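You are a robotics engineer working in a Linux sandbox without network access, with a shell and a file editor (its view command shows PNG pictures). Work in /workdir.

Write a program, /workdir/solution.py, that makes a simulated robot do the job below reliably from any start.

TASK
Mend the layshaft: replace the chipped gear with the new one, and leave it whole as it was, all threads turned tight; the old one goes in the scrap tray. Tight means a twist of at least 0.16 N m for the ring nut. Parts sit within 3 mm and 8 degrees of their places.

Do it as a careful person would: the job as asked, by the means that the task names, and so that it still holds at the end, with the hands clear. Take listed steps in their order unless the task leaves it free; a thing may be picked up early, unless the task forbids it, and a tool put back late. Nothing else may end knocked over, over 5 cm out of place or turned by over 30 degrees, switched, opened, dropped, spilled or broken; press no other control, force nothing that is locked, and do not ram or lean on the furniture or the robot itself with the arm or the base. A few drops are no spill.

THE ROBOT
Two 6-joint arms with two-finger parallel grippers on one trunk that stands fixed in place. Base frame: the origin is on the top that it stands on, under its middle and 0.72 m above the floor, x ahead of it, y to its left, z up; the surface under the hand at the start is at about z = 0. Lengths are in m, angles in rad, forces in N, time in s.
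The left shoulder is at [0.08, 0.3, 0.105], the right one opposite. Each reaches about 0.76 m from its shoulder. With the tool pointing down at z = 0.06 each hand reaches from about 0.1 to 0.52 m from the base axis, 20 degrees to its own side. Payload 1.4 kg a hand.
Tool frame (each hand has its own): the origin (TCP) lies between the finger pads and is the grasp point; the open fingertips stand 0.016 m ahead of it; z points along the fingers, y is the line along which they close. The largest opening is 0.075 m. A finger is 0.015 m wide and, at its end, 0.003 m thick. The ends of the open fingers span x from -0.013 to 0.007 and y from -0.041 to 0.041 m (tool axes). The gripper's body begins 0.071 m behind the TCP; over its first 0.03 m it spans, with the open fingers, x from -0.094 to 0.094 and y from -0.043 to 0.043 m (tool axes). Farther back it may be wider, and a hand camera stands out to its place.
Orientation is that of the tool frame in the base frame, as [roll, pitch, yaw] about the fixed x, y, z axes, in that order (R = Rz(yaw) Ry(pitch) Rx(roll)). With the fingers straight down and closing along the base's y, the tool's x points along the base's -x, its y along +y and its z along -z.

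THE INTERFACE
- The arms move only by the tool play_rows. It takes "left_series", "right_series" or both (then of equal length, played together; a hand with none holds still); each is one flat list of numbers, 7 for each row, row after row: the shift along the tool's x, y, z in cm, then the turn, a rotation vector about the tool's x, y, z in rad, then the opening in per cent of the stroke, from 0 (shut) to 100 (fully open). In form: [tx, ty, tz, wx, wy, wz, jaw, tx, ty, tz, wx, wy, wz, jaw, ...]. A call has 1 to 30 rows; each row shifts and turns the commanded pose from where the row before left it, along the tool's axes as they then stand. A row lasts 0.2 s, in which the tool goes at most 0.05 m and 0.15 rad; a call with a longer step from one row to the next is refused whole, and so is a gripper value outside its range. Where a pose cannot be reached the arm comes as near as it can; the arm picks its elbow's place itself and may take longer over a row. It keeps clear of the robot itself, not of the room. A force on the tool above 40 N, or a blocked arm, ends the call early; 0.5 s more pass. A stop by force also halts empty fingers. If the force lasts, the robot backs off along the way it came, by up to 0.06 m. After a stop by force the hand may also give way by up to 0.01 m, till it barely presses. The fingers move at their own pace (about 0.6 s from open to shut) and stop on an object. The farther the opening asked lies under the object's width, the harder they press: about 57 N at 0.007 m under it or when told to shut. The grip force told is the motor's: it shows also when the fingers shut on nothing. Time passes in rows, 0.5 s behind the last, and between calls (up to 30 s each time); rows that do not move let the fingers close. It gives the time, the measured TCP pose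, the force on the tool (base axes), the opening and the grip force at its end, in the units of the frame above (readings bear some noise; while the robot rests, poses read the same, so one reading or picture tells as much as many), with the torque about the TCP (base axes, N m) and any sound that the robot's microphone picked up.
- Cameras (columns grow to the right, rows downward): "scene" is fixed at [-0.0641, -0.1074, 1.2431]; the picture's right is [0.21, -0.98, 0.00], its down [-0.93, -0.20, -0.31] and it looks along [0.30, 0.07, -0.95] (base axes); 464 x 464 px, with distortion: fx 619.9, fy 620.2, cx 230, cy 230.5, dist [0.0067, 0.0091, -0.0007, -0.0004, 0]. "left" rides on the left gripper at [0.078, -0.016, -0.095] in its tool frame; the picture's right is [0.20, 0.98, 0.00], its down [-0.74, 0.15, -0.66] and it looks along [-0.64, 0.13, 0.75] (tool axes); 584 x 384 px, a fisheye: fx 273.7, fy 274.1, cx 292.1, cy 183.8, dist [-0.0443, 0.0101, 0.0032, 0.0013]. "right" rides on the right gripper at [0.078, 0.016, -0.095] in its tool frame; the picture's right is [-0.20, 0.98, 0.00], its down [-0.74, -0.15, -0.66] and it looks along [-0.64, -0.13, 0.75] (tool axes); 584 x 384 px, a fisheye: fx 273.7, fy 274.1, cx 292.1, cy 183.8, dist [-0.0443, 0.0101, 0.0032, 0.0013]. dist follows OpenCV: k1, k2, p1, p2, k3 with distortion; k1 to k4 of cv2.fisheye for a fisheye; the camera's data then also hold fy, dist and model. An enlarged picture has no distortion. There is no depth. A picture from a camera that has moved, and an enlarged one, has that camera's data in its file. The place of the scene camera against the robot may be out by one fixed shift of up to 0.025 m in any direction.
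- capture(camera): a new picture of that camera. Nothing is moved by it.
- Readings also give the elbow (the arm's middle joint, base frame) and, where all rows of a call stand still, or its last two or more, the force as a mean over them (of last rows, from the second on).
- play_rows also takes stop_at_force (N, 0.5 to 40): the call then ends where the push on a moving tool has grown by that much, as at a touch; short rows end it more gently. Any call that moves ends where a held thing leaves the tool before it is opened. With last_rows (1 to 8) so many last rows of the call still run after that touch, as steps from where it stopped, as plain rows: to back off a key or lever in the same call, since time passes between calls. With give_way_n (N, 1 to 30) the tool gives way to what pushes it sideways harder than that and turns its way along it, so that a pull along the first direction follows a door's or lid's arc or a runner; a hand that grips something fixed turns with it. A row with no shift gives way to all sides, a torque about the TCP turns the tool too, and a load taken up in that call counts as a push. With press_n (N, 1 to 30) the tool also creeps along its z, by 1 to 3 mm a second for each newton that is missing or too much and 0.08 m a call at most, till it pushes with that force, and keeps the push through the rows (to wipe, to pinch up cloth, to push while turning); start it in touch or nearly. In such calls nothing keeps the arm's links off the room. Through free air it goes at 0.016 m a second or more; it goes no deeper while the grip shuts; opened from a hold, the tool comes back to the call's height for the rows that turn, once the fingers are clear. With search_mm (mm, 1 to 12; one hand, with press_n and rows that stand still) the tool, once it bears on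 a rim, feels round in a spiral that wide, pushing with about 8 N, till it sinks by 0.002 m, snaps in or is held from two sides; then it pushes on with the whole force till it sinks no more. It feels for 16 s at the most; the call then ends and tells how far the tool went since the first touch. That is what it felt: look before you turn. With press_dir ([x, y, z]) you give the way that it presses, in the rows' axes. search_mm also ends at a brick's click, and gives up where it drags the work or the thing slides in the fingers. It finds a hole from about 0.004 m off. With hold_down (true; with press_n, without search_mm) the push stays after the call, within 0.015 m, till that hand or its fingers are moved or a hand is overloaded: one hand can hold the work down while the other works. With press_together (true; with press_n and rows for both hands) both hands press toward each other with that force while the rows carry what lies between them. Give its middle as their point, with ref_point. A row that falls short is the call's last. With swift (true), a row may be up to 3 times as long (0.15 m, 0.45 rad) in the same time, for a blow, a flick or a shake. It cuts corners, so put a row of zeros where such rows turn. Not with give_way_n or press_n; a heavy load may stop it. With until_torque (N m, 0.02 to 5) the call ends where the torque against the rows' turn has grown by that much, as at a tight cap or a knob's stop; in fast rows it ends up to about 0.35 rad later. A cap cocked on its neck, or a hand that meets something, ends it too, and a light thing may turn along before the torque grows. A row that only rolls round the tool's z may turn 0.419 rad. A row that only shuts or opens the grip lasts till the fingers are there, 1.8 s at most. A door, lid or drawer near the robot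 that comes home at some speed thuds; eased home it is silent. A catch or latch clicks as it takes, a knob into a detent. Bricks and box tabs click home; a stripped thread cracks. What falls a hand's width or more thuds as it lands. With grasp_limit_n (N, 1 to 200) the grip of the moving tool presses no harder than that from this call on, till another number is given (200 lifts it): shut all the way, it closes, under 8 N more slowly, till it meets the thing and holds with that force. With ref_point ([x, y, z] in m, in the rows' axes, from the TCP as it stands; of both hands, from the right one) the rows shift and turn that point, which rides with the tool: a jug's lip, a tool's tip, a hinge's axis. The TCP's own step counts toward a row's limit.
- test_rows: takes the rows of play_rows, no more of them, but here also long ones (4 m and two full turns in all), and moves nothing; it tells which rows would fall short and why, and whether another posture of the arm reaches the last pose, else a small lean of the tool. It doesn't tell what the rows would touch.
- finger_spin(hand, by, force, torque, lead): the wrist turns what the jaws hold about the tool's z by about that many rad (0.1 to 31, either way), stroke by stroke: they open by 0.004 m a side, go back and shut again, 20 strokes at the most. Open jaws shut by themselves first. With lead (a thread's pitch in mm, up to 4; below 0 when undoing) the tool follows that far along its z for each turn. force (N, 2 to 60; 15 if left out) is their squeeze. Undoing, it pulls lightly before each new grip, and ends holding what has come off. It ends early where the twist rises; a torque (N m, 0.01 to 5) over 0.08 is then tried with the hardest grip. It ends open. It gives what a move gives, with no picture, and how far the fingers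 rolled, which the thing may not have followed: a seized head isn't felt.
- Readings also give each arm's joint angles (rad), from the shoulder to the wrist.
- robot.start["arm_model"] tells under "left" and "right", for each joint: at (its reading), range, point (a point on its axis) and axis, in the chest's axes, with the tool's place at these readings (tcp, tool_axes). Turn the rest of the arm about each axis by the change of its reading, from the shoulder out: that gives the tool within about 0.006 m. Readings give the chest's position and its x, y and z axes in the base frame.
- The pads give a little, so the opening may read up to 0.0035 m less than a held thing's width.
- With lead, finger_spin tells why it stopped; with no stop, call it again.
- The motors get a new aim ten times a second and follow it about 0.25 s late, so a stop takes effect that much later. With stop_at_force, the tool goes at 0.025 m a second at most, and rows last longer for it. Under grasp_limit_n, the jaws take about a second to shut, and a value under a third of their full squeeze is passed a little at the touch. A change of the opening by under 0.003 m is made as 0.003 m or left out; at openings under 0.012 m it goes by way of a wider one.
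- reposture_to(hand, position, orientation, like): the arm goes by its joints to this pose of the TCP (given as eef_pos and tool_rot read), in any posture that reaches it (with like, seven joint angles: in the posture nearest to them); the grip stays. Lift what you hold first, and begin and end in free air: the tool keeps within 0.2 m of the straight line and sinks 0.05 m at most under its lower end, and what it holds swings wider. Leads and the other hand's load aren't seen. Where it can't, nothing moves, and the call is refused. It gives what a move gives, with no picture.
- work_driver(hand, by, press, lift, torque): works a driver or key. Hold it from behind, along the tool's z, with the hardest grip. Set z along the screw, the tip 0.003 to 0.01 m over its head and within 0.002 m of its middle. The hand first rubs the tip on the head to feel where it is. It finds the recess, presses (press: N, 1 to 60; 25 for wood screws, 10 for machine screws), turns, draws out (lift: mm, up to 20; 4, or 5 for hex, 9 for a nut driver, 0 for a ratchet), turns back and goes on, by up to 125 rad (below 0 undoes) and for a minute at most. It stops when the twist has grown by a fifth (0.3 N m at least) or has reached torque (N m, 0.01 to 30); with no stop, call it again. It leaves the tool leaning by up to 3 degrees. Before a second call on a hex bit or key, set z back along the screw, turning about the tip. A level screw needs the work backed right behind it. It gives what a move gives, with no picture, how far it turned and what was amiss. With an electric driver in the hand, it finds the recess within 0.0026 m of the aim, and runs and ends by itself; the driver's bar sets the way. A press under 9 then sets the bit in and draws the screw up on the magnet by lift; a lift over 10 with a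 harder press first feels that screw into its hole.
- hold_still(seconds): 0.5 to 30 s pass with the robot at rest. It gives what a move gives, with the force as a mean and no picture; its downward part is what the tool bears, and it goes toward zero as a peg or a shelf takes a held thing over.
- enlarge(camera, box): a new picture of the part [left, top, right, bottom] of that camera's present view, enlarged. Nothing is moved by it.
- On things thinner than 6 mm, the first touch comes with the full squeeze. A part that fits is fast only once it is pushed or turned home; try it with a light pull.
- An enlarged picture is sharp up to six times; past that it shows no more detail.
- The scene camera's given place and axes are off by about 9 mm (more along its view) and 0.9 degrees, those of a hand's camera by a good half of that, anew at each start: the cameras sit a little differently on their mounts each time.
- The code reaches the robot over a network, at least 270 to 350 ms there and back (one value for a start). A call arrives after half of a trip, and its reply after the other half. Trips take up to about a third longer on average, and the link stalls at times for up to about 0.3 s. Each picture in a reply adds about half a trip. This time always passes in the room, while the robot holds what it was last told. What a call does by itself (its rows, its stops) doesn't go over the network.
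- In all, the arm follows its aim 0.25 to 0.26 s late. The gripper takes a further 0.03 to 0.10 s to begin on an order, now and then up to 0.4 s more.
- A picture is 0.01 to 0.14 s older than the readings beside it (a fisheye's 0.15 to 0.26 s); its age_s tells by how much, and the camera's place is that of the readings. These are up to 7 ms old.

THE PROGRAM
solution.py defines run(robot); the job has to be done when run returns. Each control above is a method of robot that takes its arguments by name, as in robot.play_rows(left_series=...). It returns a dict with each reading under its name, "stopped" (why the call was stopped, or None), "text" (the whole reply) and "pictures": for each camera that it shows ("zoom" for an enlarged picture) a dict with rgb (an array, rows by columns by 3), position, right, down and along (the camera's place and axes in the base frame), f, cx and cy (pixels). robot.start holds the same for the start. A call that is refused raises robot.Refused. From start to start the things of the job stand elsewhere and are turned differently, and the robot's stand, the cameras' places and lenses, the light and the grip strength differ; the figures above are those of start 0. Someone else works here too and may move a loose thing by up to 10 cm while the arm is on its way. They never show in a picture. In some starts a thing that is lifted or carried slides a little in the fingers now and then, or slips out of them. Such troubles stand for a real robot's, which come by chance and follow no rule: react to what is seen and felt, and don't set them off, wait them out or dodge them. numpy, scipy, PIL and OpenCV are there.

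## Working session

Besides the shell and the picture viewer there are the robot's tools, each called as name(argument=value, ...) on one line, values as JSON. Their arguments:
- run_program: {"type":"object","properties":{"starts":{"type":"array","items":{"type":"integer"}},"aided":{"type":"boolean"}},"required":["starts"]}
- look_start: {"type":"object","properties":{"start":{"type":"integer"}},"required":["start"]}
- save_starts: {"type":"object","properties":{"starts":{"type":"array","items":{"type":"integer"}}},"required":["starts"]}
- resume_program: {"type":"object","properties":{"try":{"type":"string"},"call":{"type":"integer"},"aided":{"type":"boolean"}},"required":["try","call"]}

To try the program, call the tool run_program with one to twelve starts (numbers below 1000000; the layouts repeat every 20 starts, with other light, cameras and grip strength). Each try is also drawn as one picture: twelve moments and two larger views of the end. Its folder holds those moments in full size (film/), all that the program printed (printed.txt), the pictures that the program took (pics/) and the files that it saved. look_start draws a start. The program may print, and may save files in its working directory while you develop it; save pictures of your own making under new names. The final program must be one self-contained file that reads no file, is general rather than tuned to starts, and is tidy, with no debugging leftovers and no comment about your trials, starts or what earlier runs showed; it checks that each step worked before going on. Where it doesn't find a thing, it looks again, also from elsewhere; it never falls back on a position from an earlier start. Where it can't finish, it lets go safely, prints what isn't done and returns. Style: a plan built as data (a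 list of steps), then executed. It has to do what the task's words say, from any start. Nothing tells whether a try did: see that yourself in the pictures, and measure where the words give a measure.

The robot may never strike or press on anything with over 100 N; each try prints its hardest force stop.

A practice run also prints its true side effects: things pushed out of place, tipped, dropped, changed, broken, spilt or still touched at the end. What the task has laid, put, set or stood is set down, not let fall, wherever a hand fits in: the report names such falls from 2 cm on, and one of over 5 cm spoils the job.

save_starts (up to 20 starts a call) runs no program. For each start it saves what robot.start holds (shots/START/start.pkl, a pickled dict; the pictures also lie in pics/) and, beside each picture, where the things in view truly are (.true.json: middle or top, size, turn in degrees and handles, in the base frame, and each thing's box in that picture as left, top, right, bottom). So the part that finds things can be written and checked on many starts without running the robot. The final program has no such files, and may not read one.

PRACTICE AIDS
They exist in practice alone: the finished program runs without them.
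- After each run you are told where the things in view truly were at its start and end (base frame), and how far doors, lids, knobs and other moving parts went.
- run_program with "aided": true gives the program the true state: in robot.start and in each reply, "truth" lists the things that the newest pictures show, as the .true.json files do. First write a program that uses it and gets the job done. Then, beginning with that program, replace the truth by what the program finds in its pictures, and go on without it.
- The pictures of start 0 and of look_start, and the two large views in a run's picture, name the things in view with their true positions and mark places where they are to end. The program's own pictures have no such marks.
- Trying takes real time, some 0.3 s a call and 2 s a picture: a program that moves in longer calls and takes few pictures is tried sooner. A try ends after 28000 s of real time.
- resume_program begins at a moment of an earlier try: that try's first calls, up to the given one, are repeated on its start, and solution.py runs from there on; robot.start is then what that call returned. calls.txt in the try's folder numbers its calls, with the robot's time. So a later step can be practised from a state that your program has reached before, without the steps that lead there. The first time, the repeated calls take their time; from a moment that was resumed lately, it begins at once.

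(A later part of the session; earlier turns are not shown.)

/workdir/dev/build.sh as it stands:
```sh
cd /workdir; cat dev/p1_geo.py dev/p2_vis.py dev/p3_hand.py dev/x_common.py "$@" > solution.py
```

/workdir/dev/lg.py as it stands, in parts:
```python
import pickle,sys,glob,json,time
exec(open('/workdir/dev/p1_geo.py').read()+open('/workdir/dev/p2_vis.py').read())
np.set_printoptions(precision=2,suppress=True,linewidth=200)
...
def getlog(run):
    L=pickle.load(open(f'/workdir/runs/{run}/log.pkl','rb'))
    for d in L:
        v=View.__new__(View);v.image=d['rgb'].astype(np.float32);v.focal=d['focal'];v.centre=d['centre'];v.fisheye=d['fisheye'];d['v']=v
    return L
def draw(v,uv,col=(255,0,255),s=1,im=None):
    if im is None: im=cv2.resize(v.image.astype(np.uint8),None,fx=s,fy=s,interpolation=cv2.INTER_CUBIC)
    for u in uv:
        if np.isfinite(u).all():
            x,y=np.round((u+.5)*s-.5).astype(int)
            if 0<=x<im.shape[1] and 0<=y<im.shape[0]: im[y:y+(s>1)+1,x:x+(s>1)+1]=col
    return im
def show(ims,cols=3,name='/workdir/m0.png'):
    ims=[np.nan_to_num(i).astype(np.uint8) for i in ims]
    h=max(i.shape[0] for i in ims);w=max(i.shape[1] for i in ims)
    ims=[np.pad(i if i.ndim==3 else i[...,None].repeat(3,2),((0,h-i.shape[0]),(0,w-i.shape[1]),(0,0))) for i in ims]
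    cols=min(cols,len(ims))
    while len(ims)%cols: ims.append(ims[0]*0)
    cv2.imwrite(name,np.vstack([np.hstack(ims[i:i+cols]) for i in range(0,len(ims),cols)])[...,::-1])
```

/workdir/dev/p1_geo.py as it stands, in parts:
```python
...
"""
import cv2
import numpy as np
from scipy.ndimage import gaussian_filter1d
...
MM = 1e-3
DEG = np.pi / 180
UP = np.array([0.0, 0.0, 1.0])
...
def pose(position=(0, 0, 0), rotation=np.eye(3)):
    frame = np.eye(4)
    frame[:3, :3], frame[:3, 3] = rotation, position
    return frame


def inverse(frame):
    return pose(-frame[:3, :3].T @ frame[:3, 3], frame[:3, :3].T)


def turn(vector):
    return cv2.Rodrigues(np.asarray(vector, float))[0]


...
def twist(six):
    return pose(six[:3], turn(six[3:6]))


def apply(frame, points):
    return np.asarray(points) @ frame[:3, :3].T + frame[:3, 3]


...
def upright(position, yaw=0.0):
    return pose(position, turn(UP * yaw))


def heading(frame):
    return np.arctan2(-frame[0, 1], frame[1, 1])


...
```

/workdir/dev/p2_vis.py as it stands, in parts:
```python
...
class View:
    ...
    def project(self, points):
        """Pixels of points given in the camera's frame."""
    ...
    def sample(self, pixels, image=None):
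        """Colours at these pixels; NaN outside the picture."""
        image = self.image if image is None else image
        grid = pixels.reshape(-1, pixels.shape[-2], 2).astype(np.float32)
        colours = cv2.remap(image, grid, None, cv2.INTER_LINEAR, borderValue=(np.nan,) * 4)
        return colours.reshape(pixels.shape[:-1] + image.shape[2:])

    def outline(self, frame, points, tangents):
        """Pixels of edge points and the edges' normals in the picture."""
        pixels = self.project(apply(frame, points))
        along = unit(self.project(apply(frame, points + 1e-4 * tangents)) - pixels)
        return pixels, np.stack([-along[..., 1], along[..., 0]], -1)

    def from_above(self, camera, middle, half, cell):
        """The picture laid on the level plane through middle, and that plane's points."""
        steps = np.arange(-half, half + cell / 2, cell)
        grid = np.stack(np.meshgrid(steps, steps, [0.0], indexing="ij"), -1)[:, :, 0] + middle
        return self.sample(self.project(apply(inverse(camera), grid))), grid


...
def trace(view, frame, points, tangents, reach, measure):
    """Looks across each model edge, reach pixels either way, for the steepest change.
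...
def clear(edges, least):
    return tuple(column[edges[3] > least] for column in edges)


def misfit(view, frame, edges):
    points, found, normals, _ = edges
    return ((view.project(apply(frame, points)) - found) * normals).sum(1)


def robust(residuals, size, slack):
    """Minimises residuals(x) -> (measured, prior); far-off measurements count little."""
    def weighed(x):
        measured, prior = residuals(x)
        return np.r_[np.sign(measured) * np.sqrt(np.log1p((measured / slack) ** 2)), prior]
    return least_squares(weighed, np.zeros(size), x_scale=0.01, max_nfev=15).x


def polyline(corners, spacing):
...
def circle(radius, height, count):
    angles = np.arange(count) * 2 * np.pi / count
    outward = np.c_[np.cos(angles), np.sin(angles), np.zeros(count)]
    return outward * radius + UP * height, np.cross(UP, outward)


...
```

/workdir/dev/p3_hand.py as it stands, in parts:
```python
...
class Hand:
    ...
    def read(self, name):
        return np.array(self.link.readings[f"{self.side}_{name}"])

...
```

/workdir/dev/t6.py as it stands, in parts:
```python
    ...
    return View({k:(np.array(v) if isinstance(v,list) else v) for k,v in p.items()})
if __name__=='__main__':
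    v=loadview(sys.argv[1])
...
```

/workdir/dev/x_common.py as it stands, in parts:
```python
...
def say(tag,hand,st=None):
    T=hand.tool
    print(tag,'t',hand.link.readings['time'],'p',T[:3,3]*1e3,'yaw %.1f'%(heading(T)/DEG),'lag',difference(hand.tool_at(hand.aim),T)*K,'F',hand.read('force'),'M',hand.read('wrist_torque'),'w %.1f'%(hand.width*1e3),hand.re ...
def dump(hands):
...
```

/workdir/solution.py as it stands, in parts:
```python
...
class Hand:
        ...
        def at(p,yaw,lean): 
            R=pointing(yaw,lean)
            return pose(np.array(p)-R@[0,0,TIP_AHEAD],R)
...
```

View /workdir/m0.png

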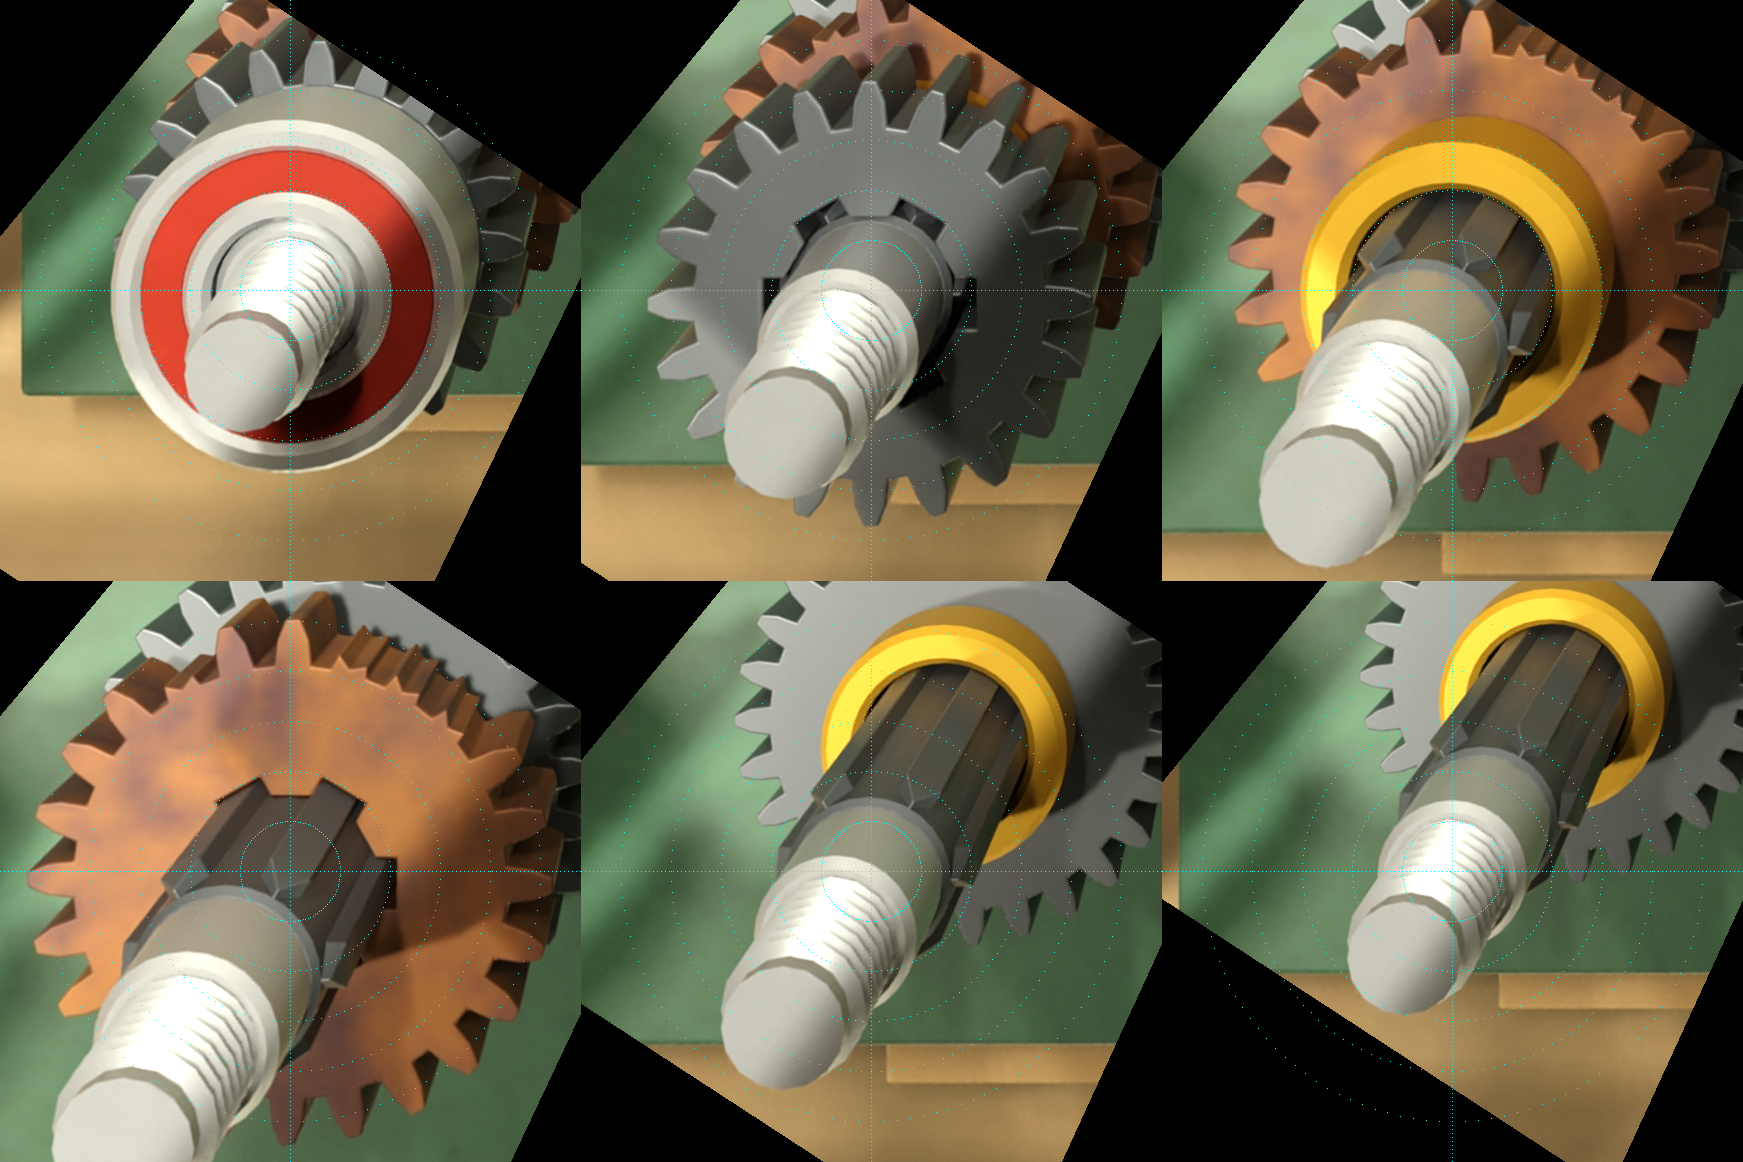

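```bash
cd /workdir && cat > /tmp/v.py <<'EOF'
exec(open('/workdir/dev/lg.py').read())
L=getlog('011_start3')
ims=[]
for i,name,z,half in ((3,'ring nut',.025,.018),(12,'shaft bearing',.025,.021),(21,'small gear',.026,.026),(30,'bronze spacer',.024,.018),(39,'chipped gear',.026,.029)):
    d=L[i];t=[t for t in d['truth'] if t['name']==name and t['centre'][1]>.1][0];print(t)
    c=np.array(t['centre'])-[.32,.05,0];c[2]=z
    im,g=d['v'].from_above(d['cam'],c,half,half/290)
    im=np.nan_to_num(im);im=(im*200/np.percentile(im,99.5)).clip(0,255).astype(np.uint8).copy()
    s=290/half*1e-3
    for r in (5,10,15,20,25):
        for a in np.arange(0,360,5)*DEG:
            if r*s<290: im[int(round(290+r*s*np.cos(a))),int(round(290+r*s*np.sin(a)))]=(0,255,255)
    ims.append(im)
show(ims)
EOF
python3 /tmp/v.py
```

```text
{'name': 'ring nut', 'centre': [0.256, 0.21, 0.02], 'size': [0.028, 0.028, 0.011], 'yaw': -27.0, 'tilt': 0, 'foot_top_z': [0.014, 0.025]}
{'name': 'shaft bearing', 'centre': [0.34, 0.213, 0.02], 'size': [0.035, 0.035, 0.011], 'yaw': -63.0, 'tilt': 0, 'foot_top_z': [0.014, 0.025]}
{'name': 'small gear', 'centre': [0.257, 0.303, 0.02], 'size': [0.043, 0.043, 0.012], 'yaw': -45.0, 'tilt': 0, 'foot_top_z': [0.014, 0.026]}
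{'name': 'bronze spacer', 'centre': [0.342, 0.303, 0.019], 'size': [0.03, 0.03, 0.01], 'yaw': -46.0, 'tilt': 0, 'foot_top_z': [0.014, 0.024]}
{'name': 'chipped gear', 'centre': [0.399, 0.254, 0.02], 'size': [0.051, 0.051, 0.012], 'yaw': -55.0, 'tilt': 0, 'foot_top_z': [0.014, 0.026]}
```

View /workdir/m0.png

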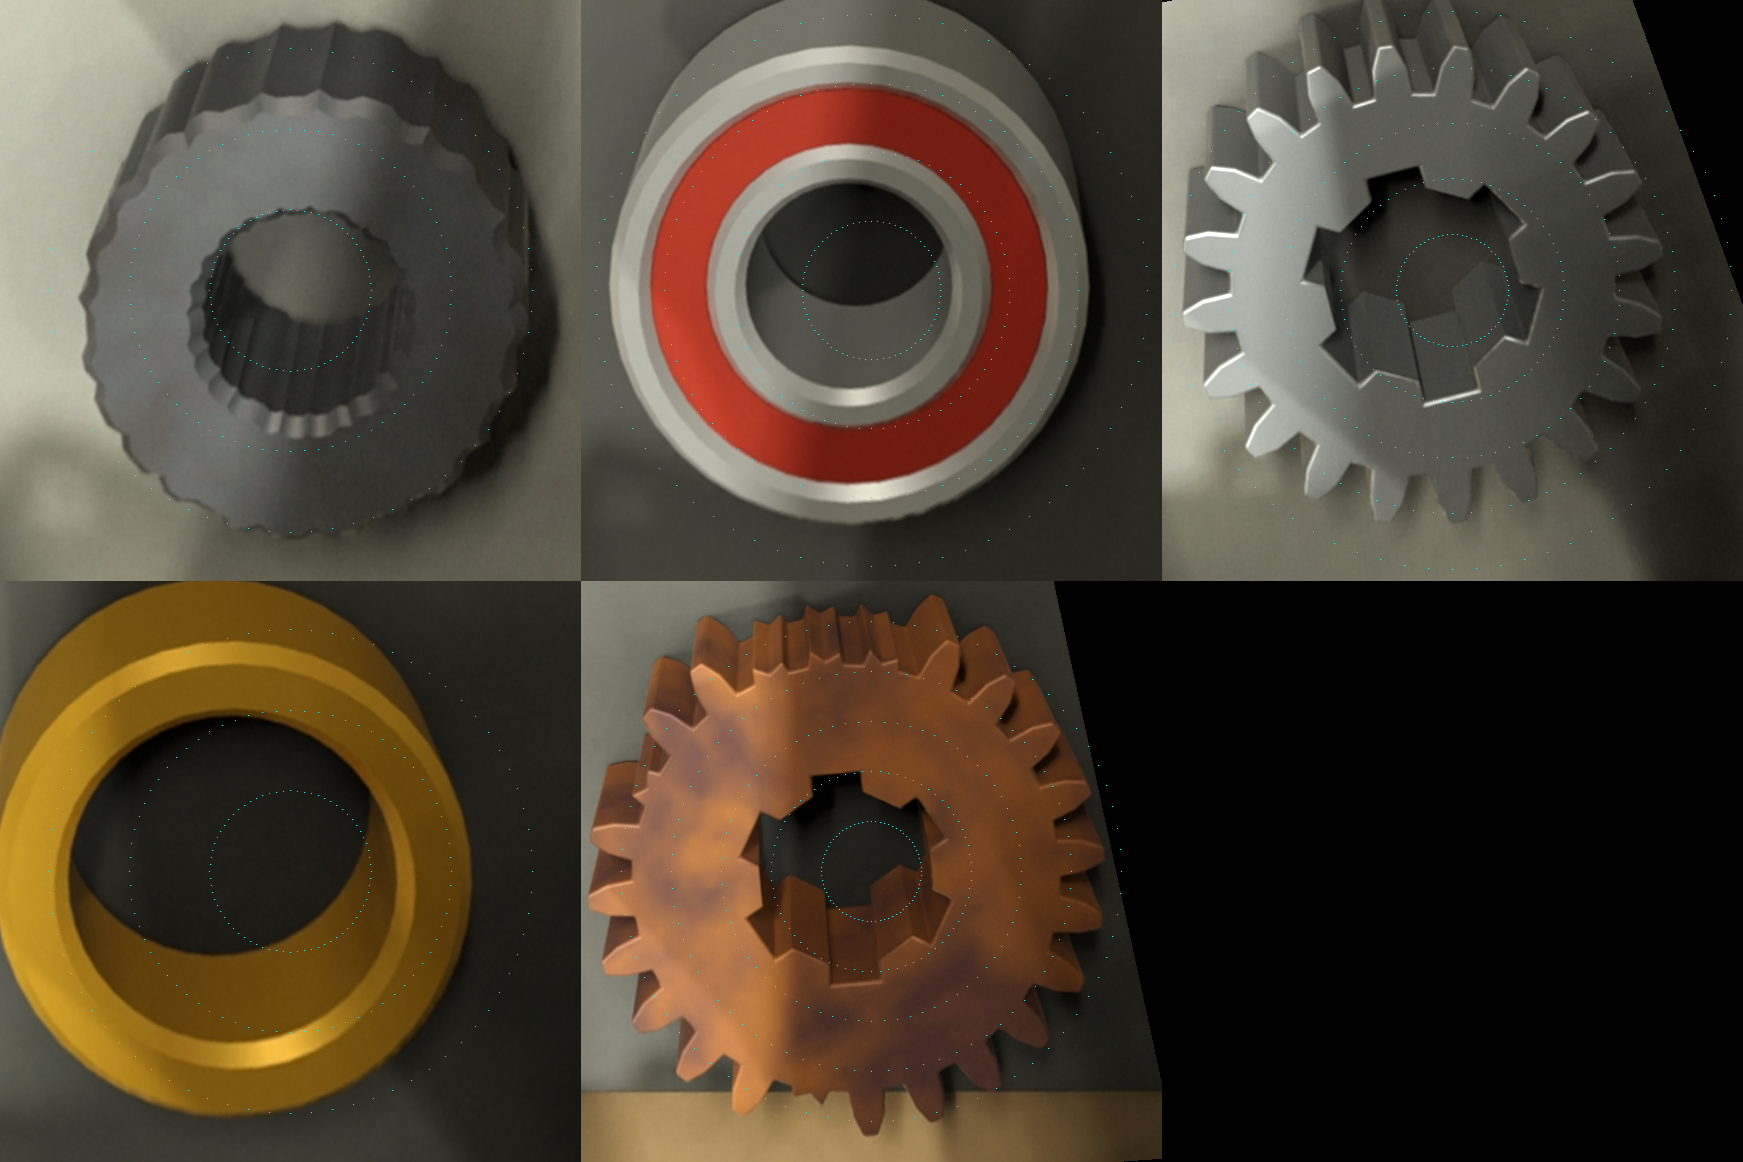

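```bash
cd /workdir && cat > dev/p2b_parts.py <<'EOF'

# ---------------------------------------------------------------- the parts

CHAMFER = 1 * MM
SPLINE_PITCH = 60 * DEG
TOOTH = np.array([[-2.5, 1.7], [0.0, 1.5], [1.9, 0.6]]) * MM
SLOT = np.array([[8.3, 2.5], [10.6, 2.5]]) * MM


def repeated(flank, count):
    """The closed outline of count like teeth, from the corners of one flank."""
    corners = np.c_[np.r_[flank * [1, -1], flank[::-1]], np.zeros(2 * len(flank))]
    return np.vstack([corners @ turn(UP * 2 * np.pi * k / count).T for k in range(count)]
                     + [corners[:1]])


class Part:
    """A ring or gear. Its frame lies in the middle of its foot, with x along a spline slot."""

    def __init__(self, name, seat, diameter, height, bore=0.0, teeth=0, marks=(), coloured=False):
        self.name, self.seat, self.diameter, self.height = name, seat, diameter, height
        self.bore, self.teeth, self.coloured = bore, teeth, coloured
        self.frame = upright(UP * seat, 90 * DEG)
        if teeth:
            loops = [polyline(corners + UP * height, 0.8 * MM) for corners in (
                repeated(TOOTH + [teeth * MM, 0], teeth), repeated(SLOT, 6))]
        else:
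            outer, inner = diameter / 2, bore / 2
            rims = [(outer - CHAMFER, height), (outer, height - CHAMFER), (outer, CHAMFER),
                    (inner + CHAMFER, height), (inner, height - CHAMFER), (inner, CHAMFER)]
            rims += [(mark / 2, height) for mark in marks]
            loops = [circle(radius, z, int(8 * radius / MM)) for radius, z in rims]
        self.points, self.tangents = (np.vstack(column) for column in zip(*loops))

    def edges(self, eye):
        """Its edge points and their tangents in sight of an eye given in its own frame."""
        rays = (eye - self.points) / (eye[2] - self.points[:, 2:])
        rise = np.maximum(self.height - 2 * CHAMFER - self.points[:, 2:], 0)
        passing = np.array([np.linalg.norm((self.points + share * rise * rays)[:, :2], axis=1)
                            for share in (0.1, 0.5, 1)])
        hidden = ((passing > self.bore / 2) & (passing < self.diameter / 2)).any(0)
        keep = (rise[:, 0] == 0) | ~hidden
        return self.points[keep], self.tangents[keep]


def edge_field(image, blur):
    """How clearly and which way an edge runs at each pixel, as a doubled angle."""
    shades = cv2.GaussianBlur(np.log(image + 12), (0, 0), blur)
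    slope = np.gradient(shades, axis=1) + 1j * np.gradient(shades, axis=0)
    power = (np.abs(slope) ** 2).sum(-1)
    field = np.nan_to_num((slope ** 2).sum(-1) / (power + 6 * np.nanmedian(power) + 1e-6))
    return np.dstack([field.real, field.imag]).astype(np.float32)


def doubled(normals):
    return np.c_[normals[:, 0] ** 2 - normals[:, 1] ** 2, 2 * normals[:, 0] * normals[:, 1]]


def contrast(colours):
    slopes = gaussian_filter1d(np.log(colours + 12), 2.0, axis=1, order=1)
    return 2 * np.linalg.norm(slopes, axis=-1)


def likeness(view, frame, part):
    """How well the picture's edges follow those of the part at this pose in the camera's frame."""
    pixels, normals = view.outline(frame, *part.edges(inverse(frame)[:3, 3]))
    return np.nansum(view.sample(pixels[None], view.field)[0] * doubled(normals)) / len(pixels)


def search_plane(view, plane, part, reach, cell):
    """The likeliest poses of a part that lies on a plane, within reach of the plane's origin.

    The plane and the poses are in the camera's frame; each pose comes with its score.
    """
    half = int((part.diameter / 2 + part.height) / cell)
    pixel = np.linalg.norm(plane[:3, 3]) / view.focal[0]
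    colours, grid = view.from_above(inverse(plane), UP * part.height, reach + half * cell, cell,
                                    0.4 * cell / pixel)
    field = edge_field(colours, 0.9)
    eye = inverse(plane)[:3, 3]
    points, tangents = part.edges(eye)
    if reach > part.diameter:
        points, tangents = (column[points[:, 2] > part.height / 2] for column in (points, tangents))
    points = points + (eye - points) * ((part.height - points[:, 2:]) / (eye[2] - points[:, 2:]))
    step = cell / (part.diameter / 2) * 1.5
    yaws = np.arange(0, 2 * np.pi / part.teeth, step) if part.teeth else np.zeros(1)
    scores = []
    for yaw in yaws:
        rotation = turn(UP * yaw)
        cells = np.clip(np.round((points @ rotation.T)[:, :2] / cell).astype(int), -half, half)
        kernel = np.zeros((2 * half + 1, 2 * half + 1, 2), np.float32)
        np.add.at(kernel, tuple(cells.T + half), doubled(tangents @ rotation.T) * [1, -1])
        scores.append(sum(cv2.filter2D(field[..., k], -1, kernel[..., k]) for k in (0, 1)))
    scores = np.array(scores)[:, half:-half, half:-half] / len(points)
    best = scores.max(0)
    peaks = np.argwhere(best == cv2.dilate(best, np.ones((half, half))))
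    return [(best[i, j], plane @ upright(grid[i + half, j + half] * [1, 1, 0],
                                         yaws[scores[:, i, j].argmax()]))
            for i, j in sorted(peaks, key=lambda peak: -best[tuple(peak)])[:4]]


def fit_part(view, frame, part, spread):
    """Refines a part's pose in the camera's frame; gives its likeness there and the pose."""
    pixel = np.linalg.norm(frame[:3, 3]) / view.focal[0]
    if part.teeth:
        frame = max((frame @ upright(0, 2 * np.pi * k / part.teeth) for k in range(part.teeth // 2)),
                    key=lambda turned: likeness(view, turned, part))
    start, change = frame, np.zeros(6)
    for reach in np.array([0.7, 0.5, 0.35, 0.3, 0.3]) * MM / pixel:
        edges = clear(trace(view, frame, *part.edges(inverse(frame)[:3, 3]), max(round(reach), 1),
                            contrast), 0.01)
        change = change + robust(lambda x: (
            misfit(view, start @ twist(change + x), edges), (change + x) / spread), 6, reach / 3)
        frame = start @ twist(change)
    return likeness(view, frame, part), frame


def layshaft_parts():
    return {part.name: part for part in (
        Part("ring nut", 114 * MM, 27.3 * MM, 11 * MM, bore=12.4 * MM),
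        Part("bearing", 102 * MM, 35 * MM, 11 * MM, bore=15.2 * MM, marks=(20.8 * MM, 29 * MM),
             coloured=True),
        Part("small gear", 90 * MM, 43 * MM, 12 * MM, teeth=20),
        Part("spacer", 80 * MM, 30 * MM, 10 * MM, bore=20.7 * MM, coloured=True),
        Part("chipped gear", 68 * MM, 51 * MM, 12 * MM, teeth=24, coloured=True),
        Part("new gear", 68 * MM, 51 * MM, 12 * MM, teeth=24))}
EOF
python3 - <<'EOF'
import re
s=open('/workdir/dev/p2_vis.py').read()
s=s.replace('''    def from_above(self, camera, middle, half, cell):
        """The picture laid on the level plane through middle, and that plane's points."""
        steps = np.arange(-half, half + cell / 2, cell)
        grid = np.stack(np.meshgrid(steps, steps, [0.0], indexing="ij"), -1)[:, :, 0] + middle
        return self.sample(self.project(apply(inverse(camera), grid))), grid
''','''    def from_above(self, camera, middle, half, cell, blur=0.5):
        """The picture laid on the level plane through middle, and that plane's points."""
        steps = np.arange(-half, half + cell / 2, cell)
        grid = np.stack(np.meshgrid(steps, steps, [0.0], indexing="ij"), -1)[:, :, 0] + middle
        return self.sample(self.project(apply(inverse(camera), grid)),
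                           cv2.GaussianBlur(self.image, (0, 0), blur)), grid

    @cached_property
    def field(self):
        return edge_field(self.image, 1.3)
''')
open('/workdir/dev/p2_vis.py','w').write(s)
s=open('/workdir/dev/p1_geo.py').read()
s=s.replace('import cv2\n','from functools import cached_property\n\nimport cv2\n')
open('/workdir/dev/p1_geo.py','w').write(s)
s=open('/workdir/dev/lg.py').read()
s=s.replace("open('/workdir/dev/p2_vis.py').read())","open('/workdir/dev/p2_vis.py').read()+open('/workdir/dev/p2b_parts.py').read())")
open('/workdir/dev/lg.py','w').write(s)
EOF
echo 'cd /workdir; cat dev/p1_geo.py dev/p2_vis.py dev/p2b_parts.py dev/p3_hand.py dev/x_common.py "$@" > solution.py' > dev/build.sh
cat > dev/t8.py <<'EOF'
exec(open('/workdir/dev/lg.py').read())
L=getlog('011_start3');P=layshaft_parts()
NM=dict(nut='ring nut',bearing='bearing',small='small gear',spacer='spacer',chipped='chipped gear')
spots=dict(nut=[-.06,.16],bearing=[0.02,.16],small=[-.06,.25],spacer=[0.02,.25],chipped=[0.08,.2])
ims=[];FITS=[]
for i,d in enumerate(L):
    w=d['tag'].split()
    if len(w)<2: continue
    if w[0]=='before': w=w[::-1]
    p=P[NM[w[0]]];cam=d['cam'];tool=cam@inverse(d['mount']);tip=apply(tool,[0,0,.016])
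    if w[1] in('before','gripped'): c=[0,0,p.seat]
    elif w[1]=='held': c=tip-UP*.002
    else: c=spots[w[0]]+[.014]
    t=time.time()
    wide=w[1]=='wide'
    cands=search_plane(d['v'],inverse(cam)@pose(c),p,*((.12,MM) if wide else (.01,.3*MM)))
    if wide: print(d['tag'],[(round(float(s),2),(cam@f)[:2,3]*1e3) for s,f in cands],'%.2f'%(time.time()-t));continue
    s,f=fit_part(d['v'],cands[0][1],p,np.r_[[3*MM]*3,[3*DEG]*3])
    W=cam@f;FITS.append((d,p,f))
    print('%-16s %.2f %.2f'%(d['tag'],cands[0][0],s),(W[:3,3]-c)*1e3,'tilt',W[:2,2]/DEG,'yaw %.1f'%(heading(W)/DEG),'in tool',(inverse(tool)@W)[:3,3]*1e3 if w[1] in('gripped','held','down') else '','%.2f'%(time.time()-t))
    if w[1] in('held','lies'): ims.append(draw(d['v'],d['v'].project(apply(f,p.edges(inverse(f)[:3,3])[0])),(0,255,255)))
if __name__=='__main__': show([ims[k] for k in (0,1,2,4,5,6)])
EOF
python3 dev/t8.py
```

```text
nut held         0.37 0.34 [-1.7  -0.12  1.35] tilt [4.02 0.01] yaw -0.1 in tool [ 1.69  0.33 16.6 ] 0.13
nut down         0.34 0.38 [-2.06  0.65  3.16] tilt [-1.79 -0.81] yaw -0.2 in tool [ 1.78  0.21 13.56] 0.09
nut lies         0.54 0.49 [-3.9   1.15  3.04] tilt [ 0.98 -0.35] yaw -0.1 in tool  0.09
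nut wide [(0.51, array([-70., 161.])), (0.38, array([-96., 275.])), (0.31, array([60., 85.])), (0.31, array([-28., 110.]))] 0.03
before bearing   0.52 0.51 [ 0.09 -0.02  1.13] tilt [-0.03  0.11] yaw -0.1 in tool  0.11
bearing gripped  0.50 0.51 [ 0.38 -0.33  1.21] tilt [-1.77  0.45] yaw -0.0 in tool [-0.8   0.15 17.3 ] 0.10
bearing held     0.65 0.59 [ 0.77 -0.54  0.58] tilt [-2.06  0.83] yaw -0.0 in tool [-0.86  0.16 17.46] 0.10
bearing down     0.81 0.61 [-0.32  1.01  0.24] tilt [-0.42 -0.86] yaw 1.3 in tool [-0.16 -0.07 16.31] 0.11
bearing lies     0.90 0.71 [0.22 1.4  0.  ] tilt [-1.13 -0.26] yaw -0.2 in tool  0.11
bearing wide [(0.89, array([ 19., 161.])), (0.28, array([117.,  86.])), (0.25, array([-16., 261.])), (0.24, array([ 80., 133.]))] 0.03
before small     0.49 0.71 [0.3  0.5  2.16] tilt [-0.05 -0.19] yaw 90.2 in tool  0.27
small gripped    0.33 0.57 [0.59 0.4  2.39] tilt [-0.19 -0.32] yaw 90.2 in tool [ 1.25 -0.02 17.36] 0.26
small held       0.51 0.77 [-0.75  0.74  0.43] tilt [-0.42  0.02] yaw 90.0 in tool [ 1.12 -0.02 17.53] 0.27
small down       0.39 0.72 [-2.27  1.04 -1.62] tilt [ 0.2  -0.38] yaw 135.0 in tool [ 1.19  0.01 17.27] 0.28
small lies       0.57 0.86 [-2.9   0.6  -1.34] tilt [ 0.53 -0.59] yaw 134.8 in tool  0.25
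small wide [(0.43, array([-64., 250.])), (0.12, array([-59., 288.])), (0.09, array([-88., 152.])), (0.09, array([-96., 228.]))] 0.05
before spacer    0.46 0.60 [-0.3   0.23  2.2 ] tilt [ 0.1  -0.11] yaw -2.9 in tool  0.09
spacer gripped   0.39 0.48 [-0.81 -0.5   1.8 ] tilt [ 0.02 -0.22] yaw 0.1 in tool [-1.32 -0.03 16.66] 0.09
spacer held      0.72 0.83 [ 1.01 -1.03  1.21] tilt [-0.51  0.16] yaw -0.0 in tool [-1.41 -0.02 16.84] 0.07
spacer down      0.85 0.58 [0.16 0.56 1.6 ] tilt [-0.13 -0.38] yaw 7.2 in tool [ 0.35 -0.43 14.41] 0.09
spacer lies      0.90 0.81 [ 2.06 -0.62  1.52] tilt [ 0.53 -0.33] yaw 6.3 in tool  0.09
spacer wide [(0.94, array([ 21., 160.])), (0.86, array([ 21., 249.])), (0.36, array([109., 209.])), (0.31, array([ 17., 311.]))] 0.02
before chipped   0.43 0.62 [0.2  0.51 2.16] tilt [-0.08  0.04] yaw 29.3 in tool  0.24
chipped gripped  0.39 0.56 [0.45 0.11 1.43] tilt [ 0.05 -0.07] yaw 29.3 in tool [ 0.34 -0.07 16.19] 0.26
chipped held     0.42 0.72 [-0.18  0.15  1.71] tilt [-0.43  0.03] yaw 149.3 in tool [ 0.24 -0.02 16.28] 0.25
chipped down     0.46 0.65 [-0.46  1.38  0.57] tilt [ 0.21 -0.48] yaw 5.5 in tool [ 0.23  0.05 16.21] 0.25
chipped lies     0.61 0.78 [-0.37  1.49  0.01] tilt [ 0.1  -0.14] yaw 5.5 in tool  0.25
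chipped wide [(0.3, array([ 79., 201.])), (0.1, array([ 44., 230.])), (0.09, array([144., 199.])), (0.09, array([102., 241.]))] 0.05<string>:389: RuntimeWarning: invalid value encountered in divide
```

View /workdir/m0.png

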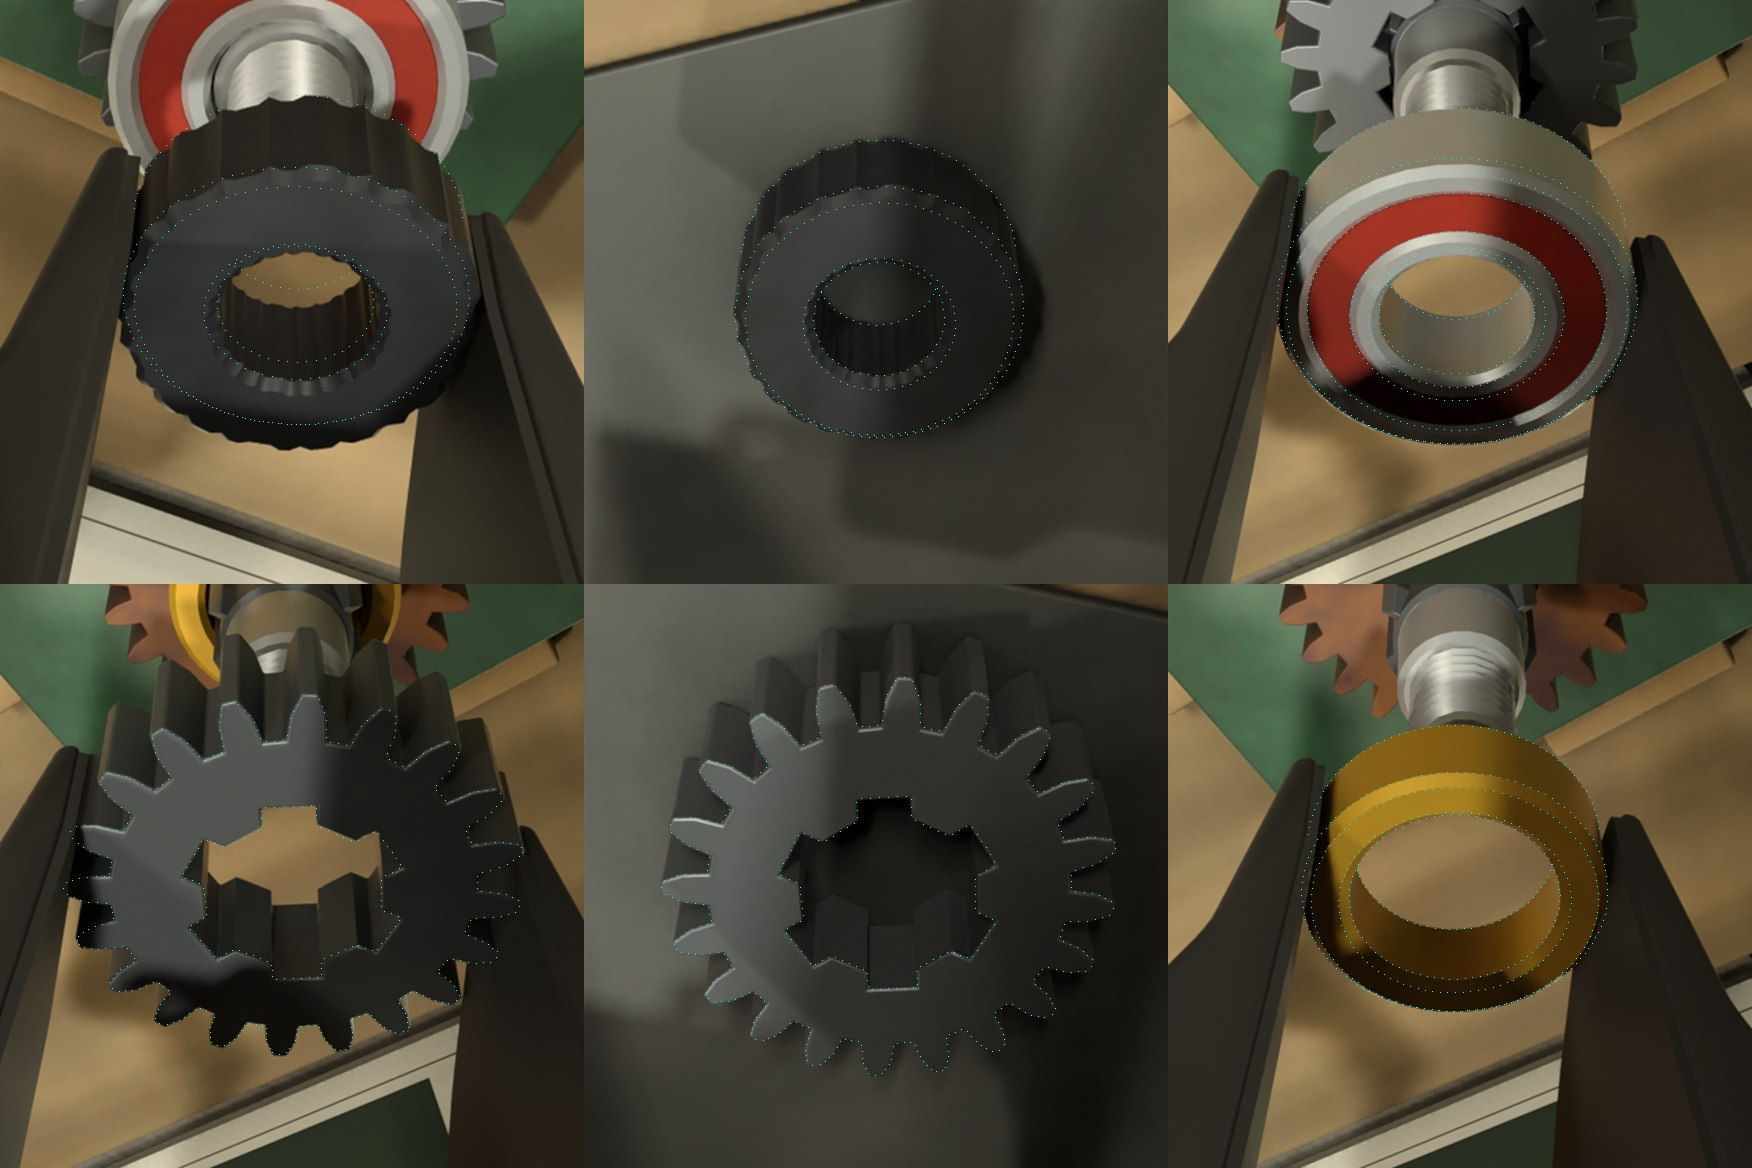

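```bash
cd /workdir && cat > /tmp/v.py <<'EOF'
exec(open('/workdir/dev/lg.py').read())
L=getlog('011_start3')
ims=[]
for i,box in ((0,(100,70,500,470)),(2,(100,70,500,470)),(9,(90,80,490,480)),(12,(110,100,510,500))):
    im=L[i]['rgb'][box[1]:box[3],box[0]:box[2]].astype(np.float32)
    im=255*(im/np.percentile(im,99.5 if i>5 else 80)).clip(0,1)**.7
    ims.append(cv2.resize(im,None,fx=2,fy=2,interpolation=cv2.INTER_CUBIC).clip(0,255))
show(ims,2)
EOF
python3 /tmp/v.py
```

```text
(no output)
```

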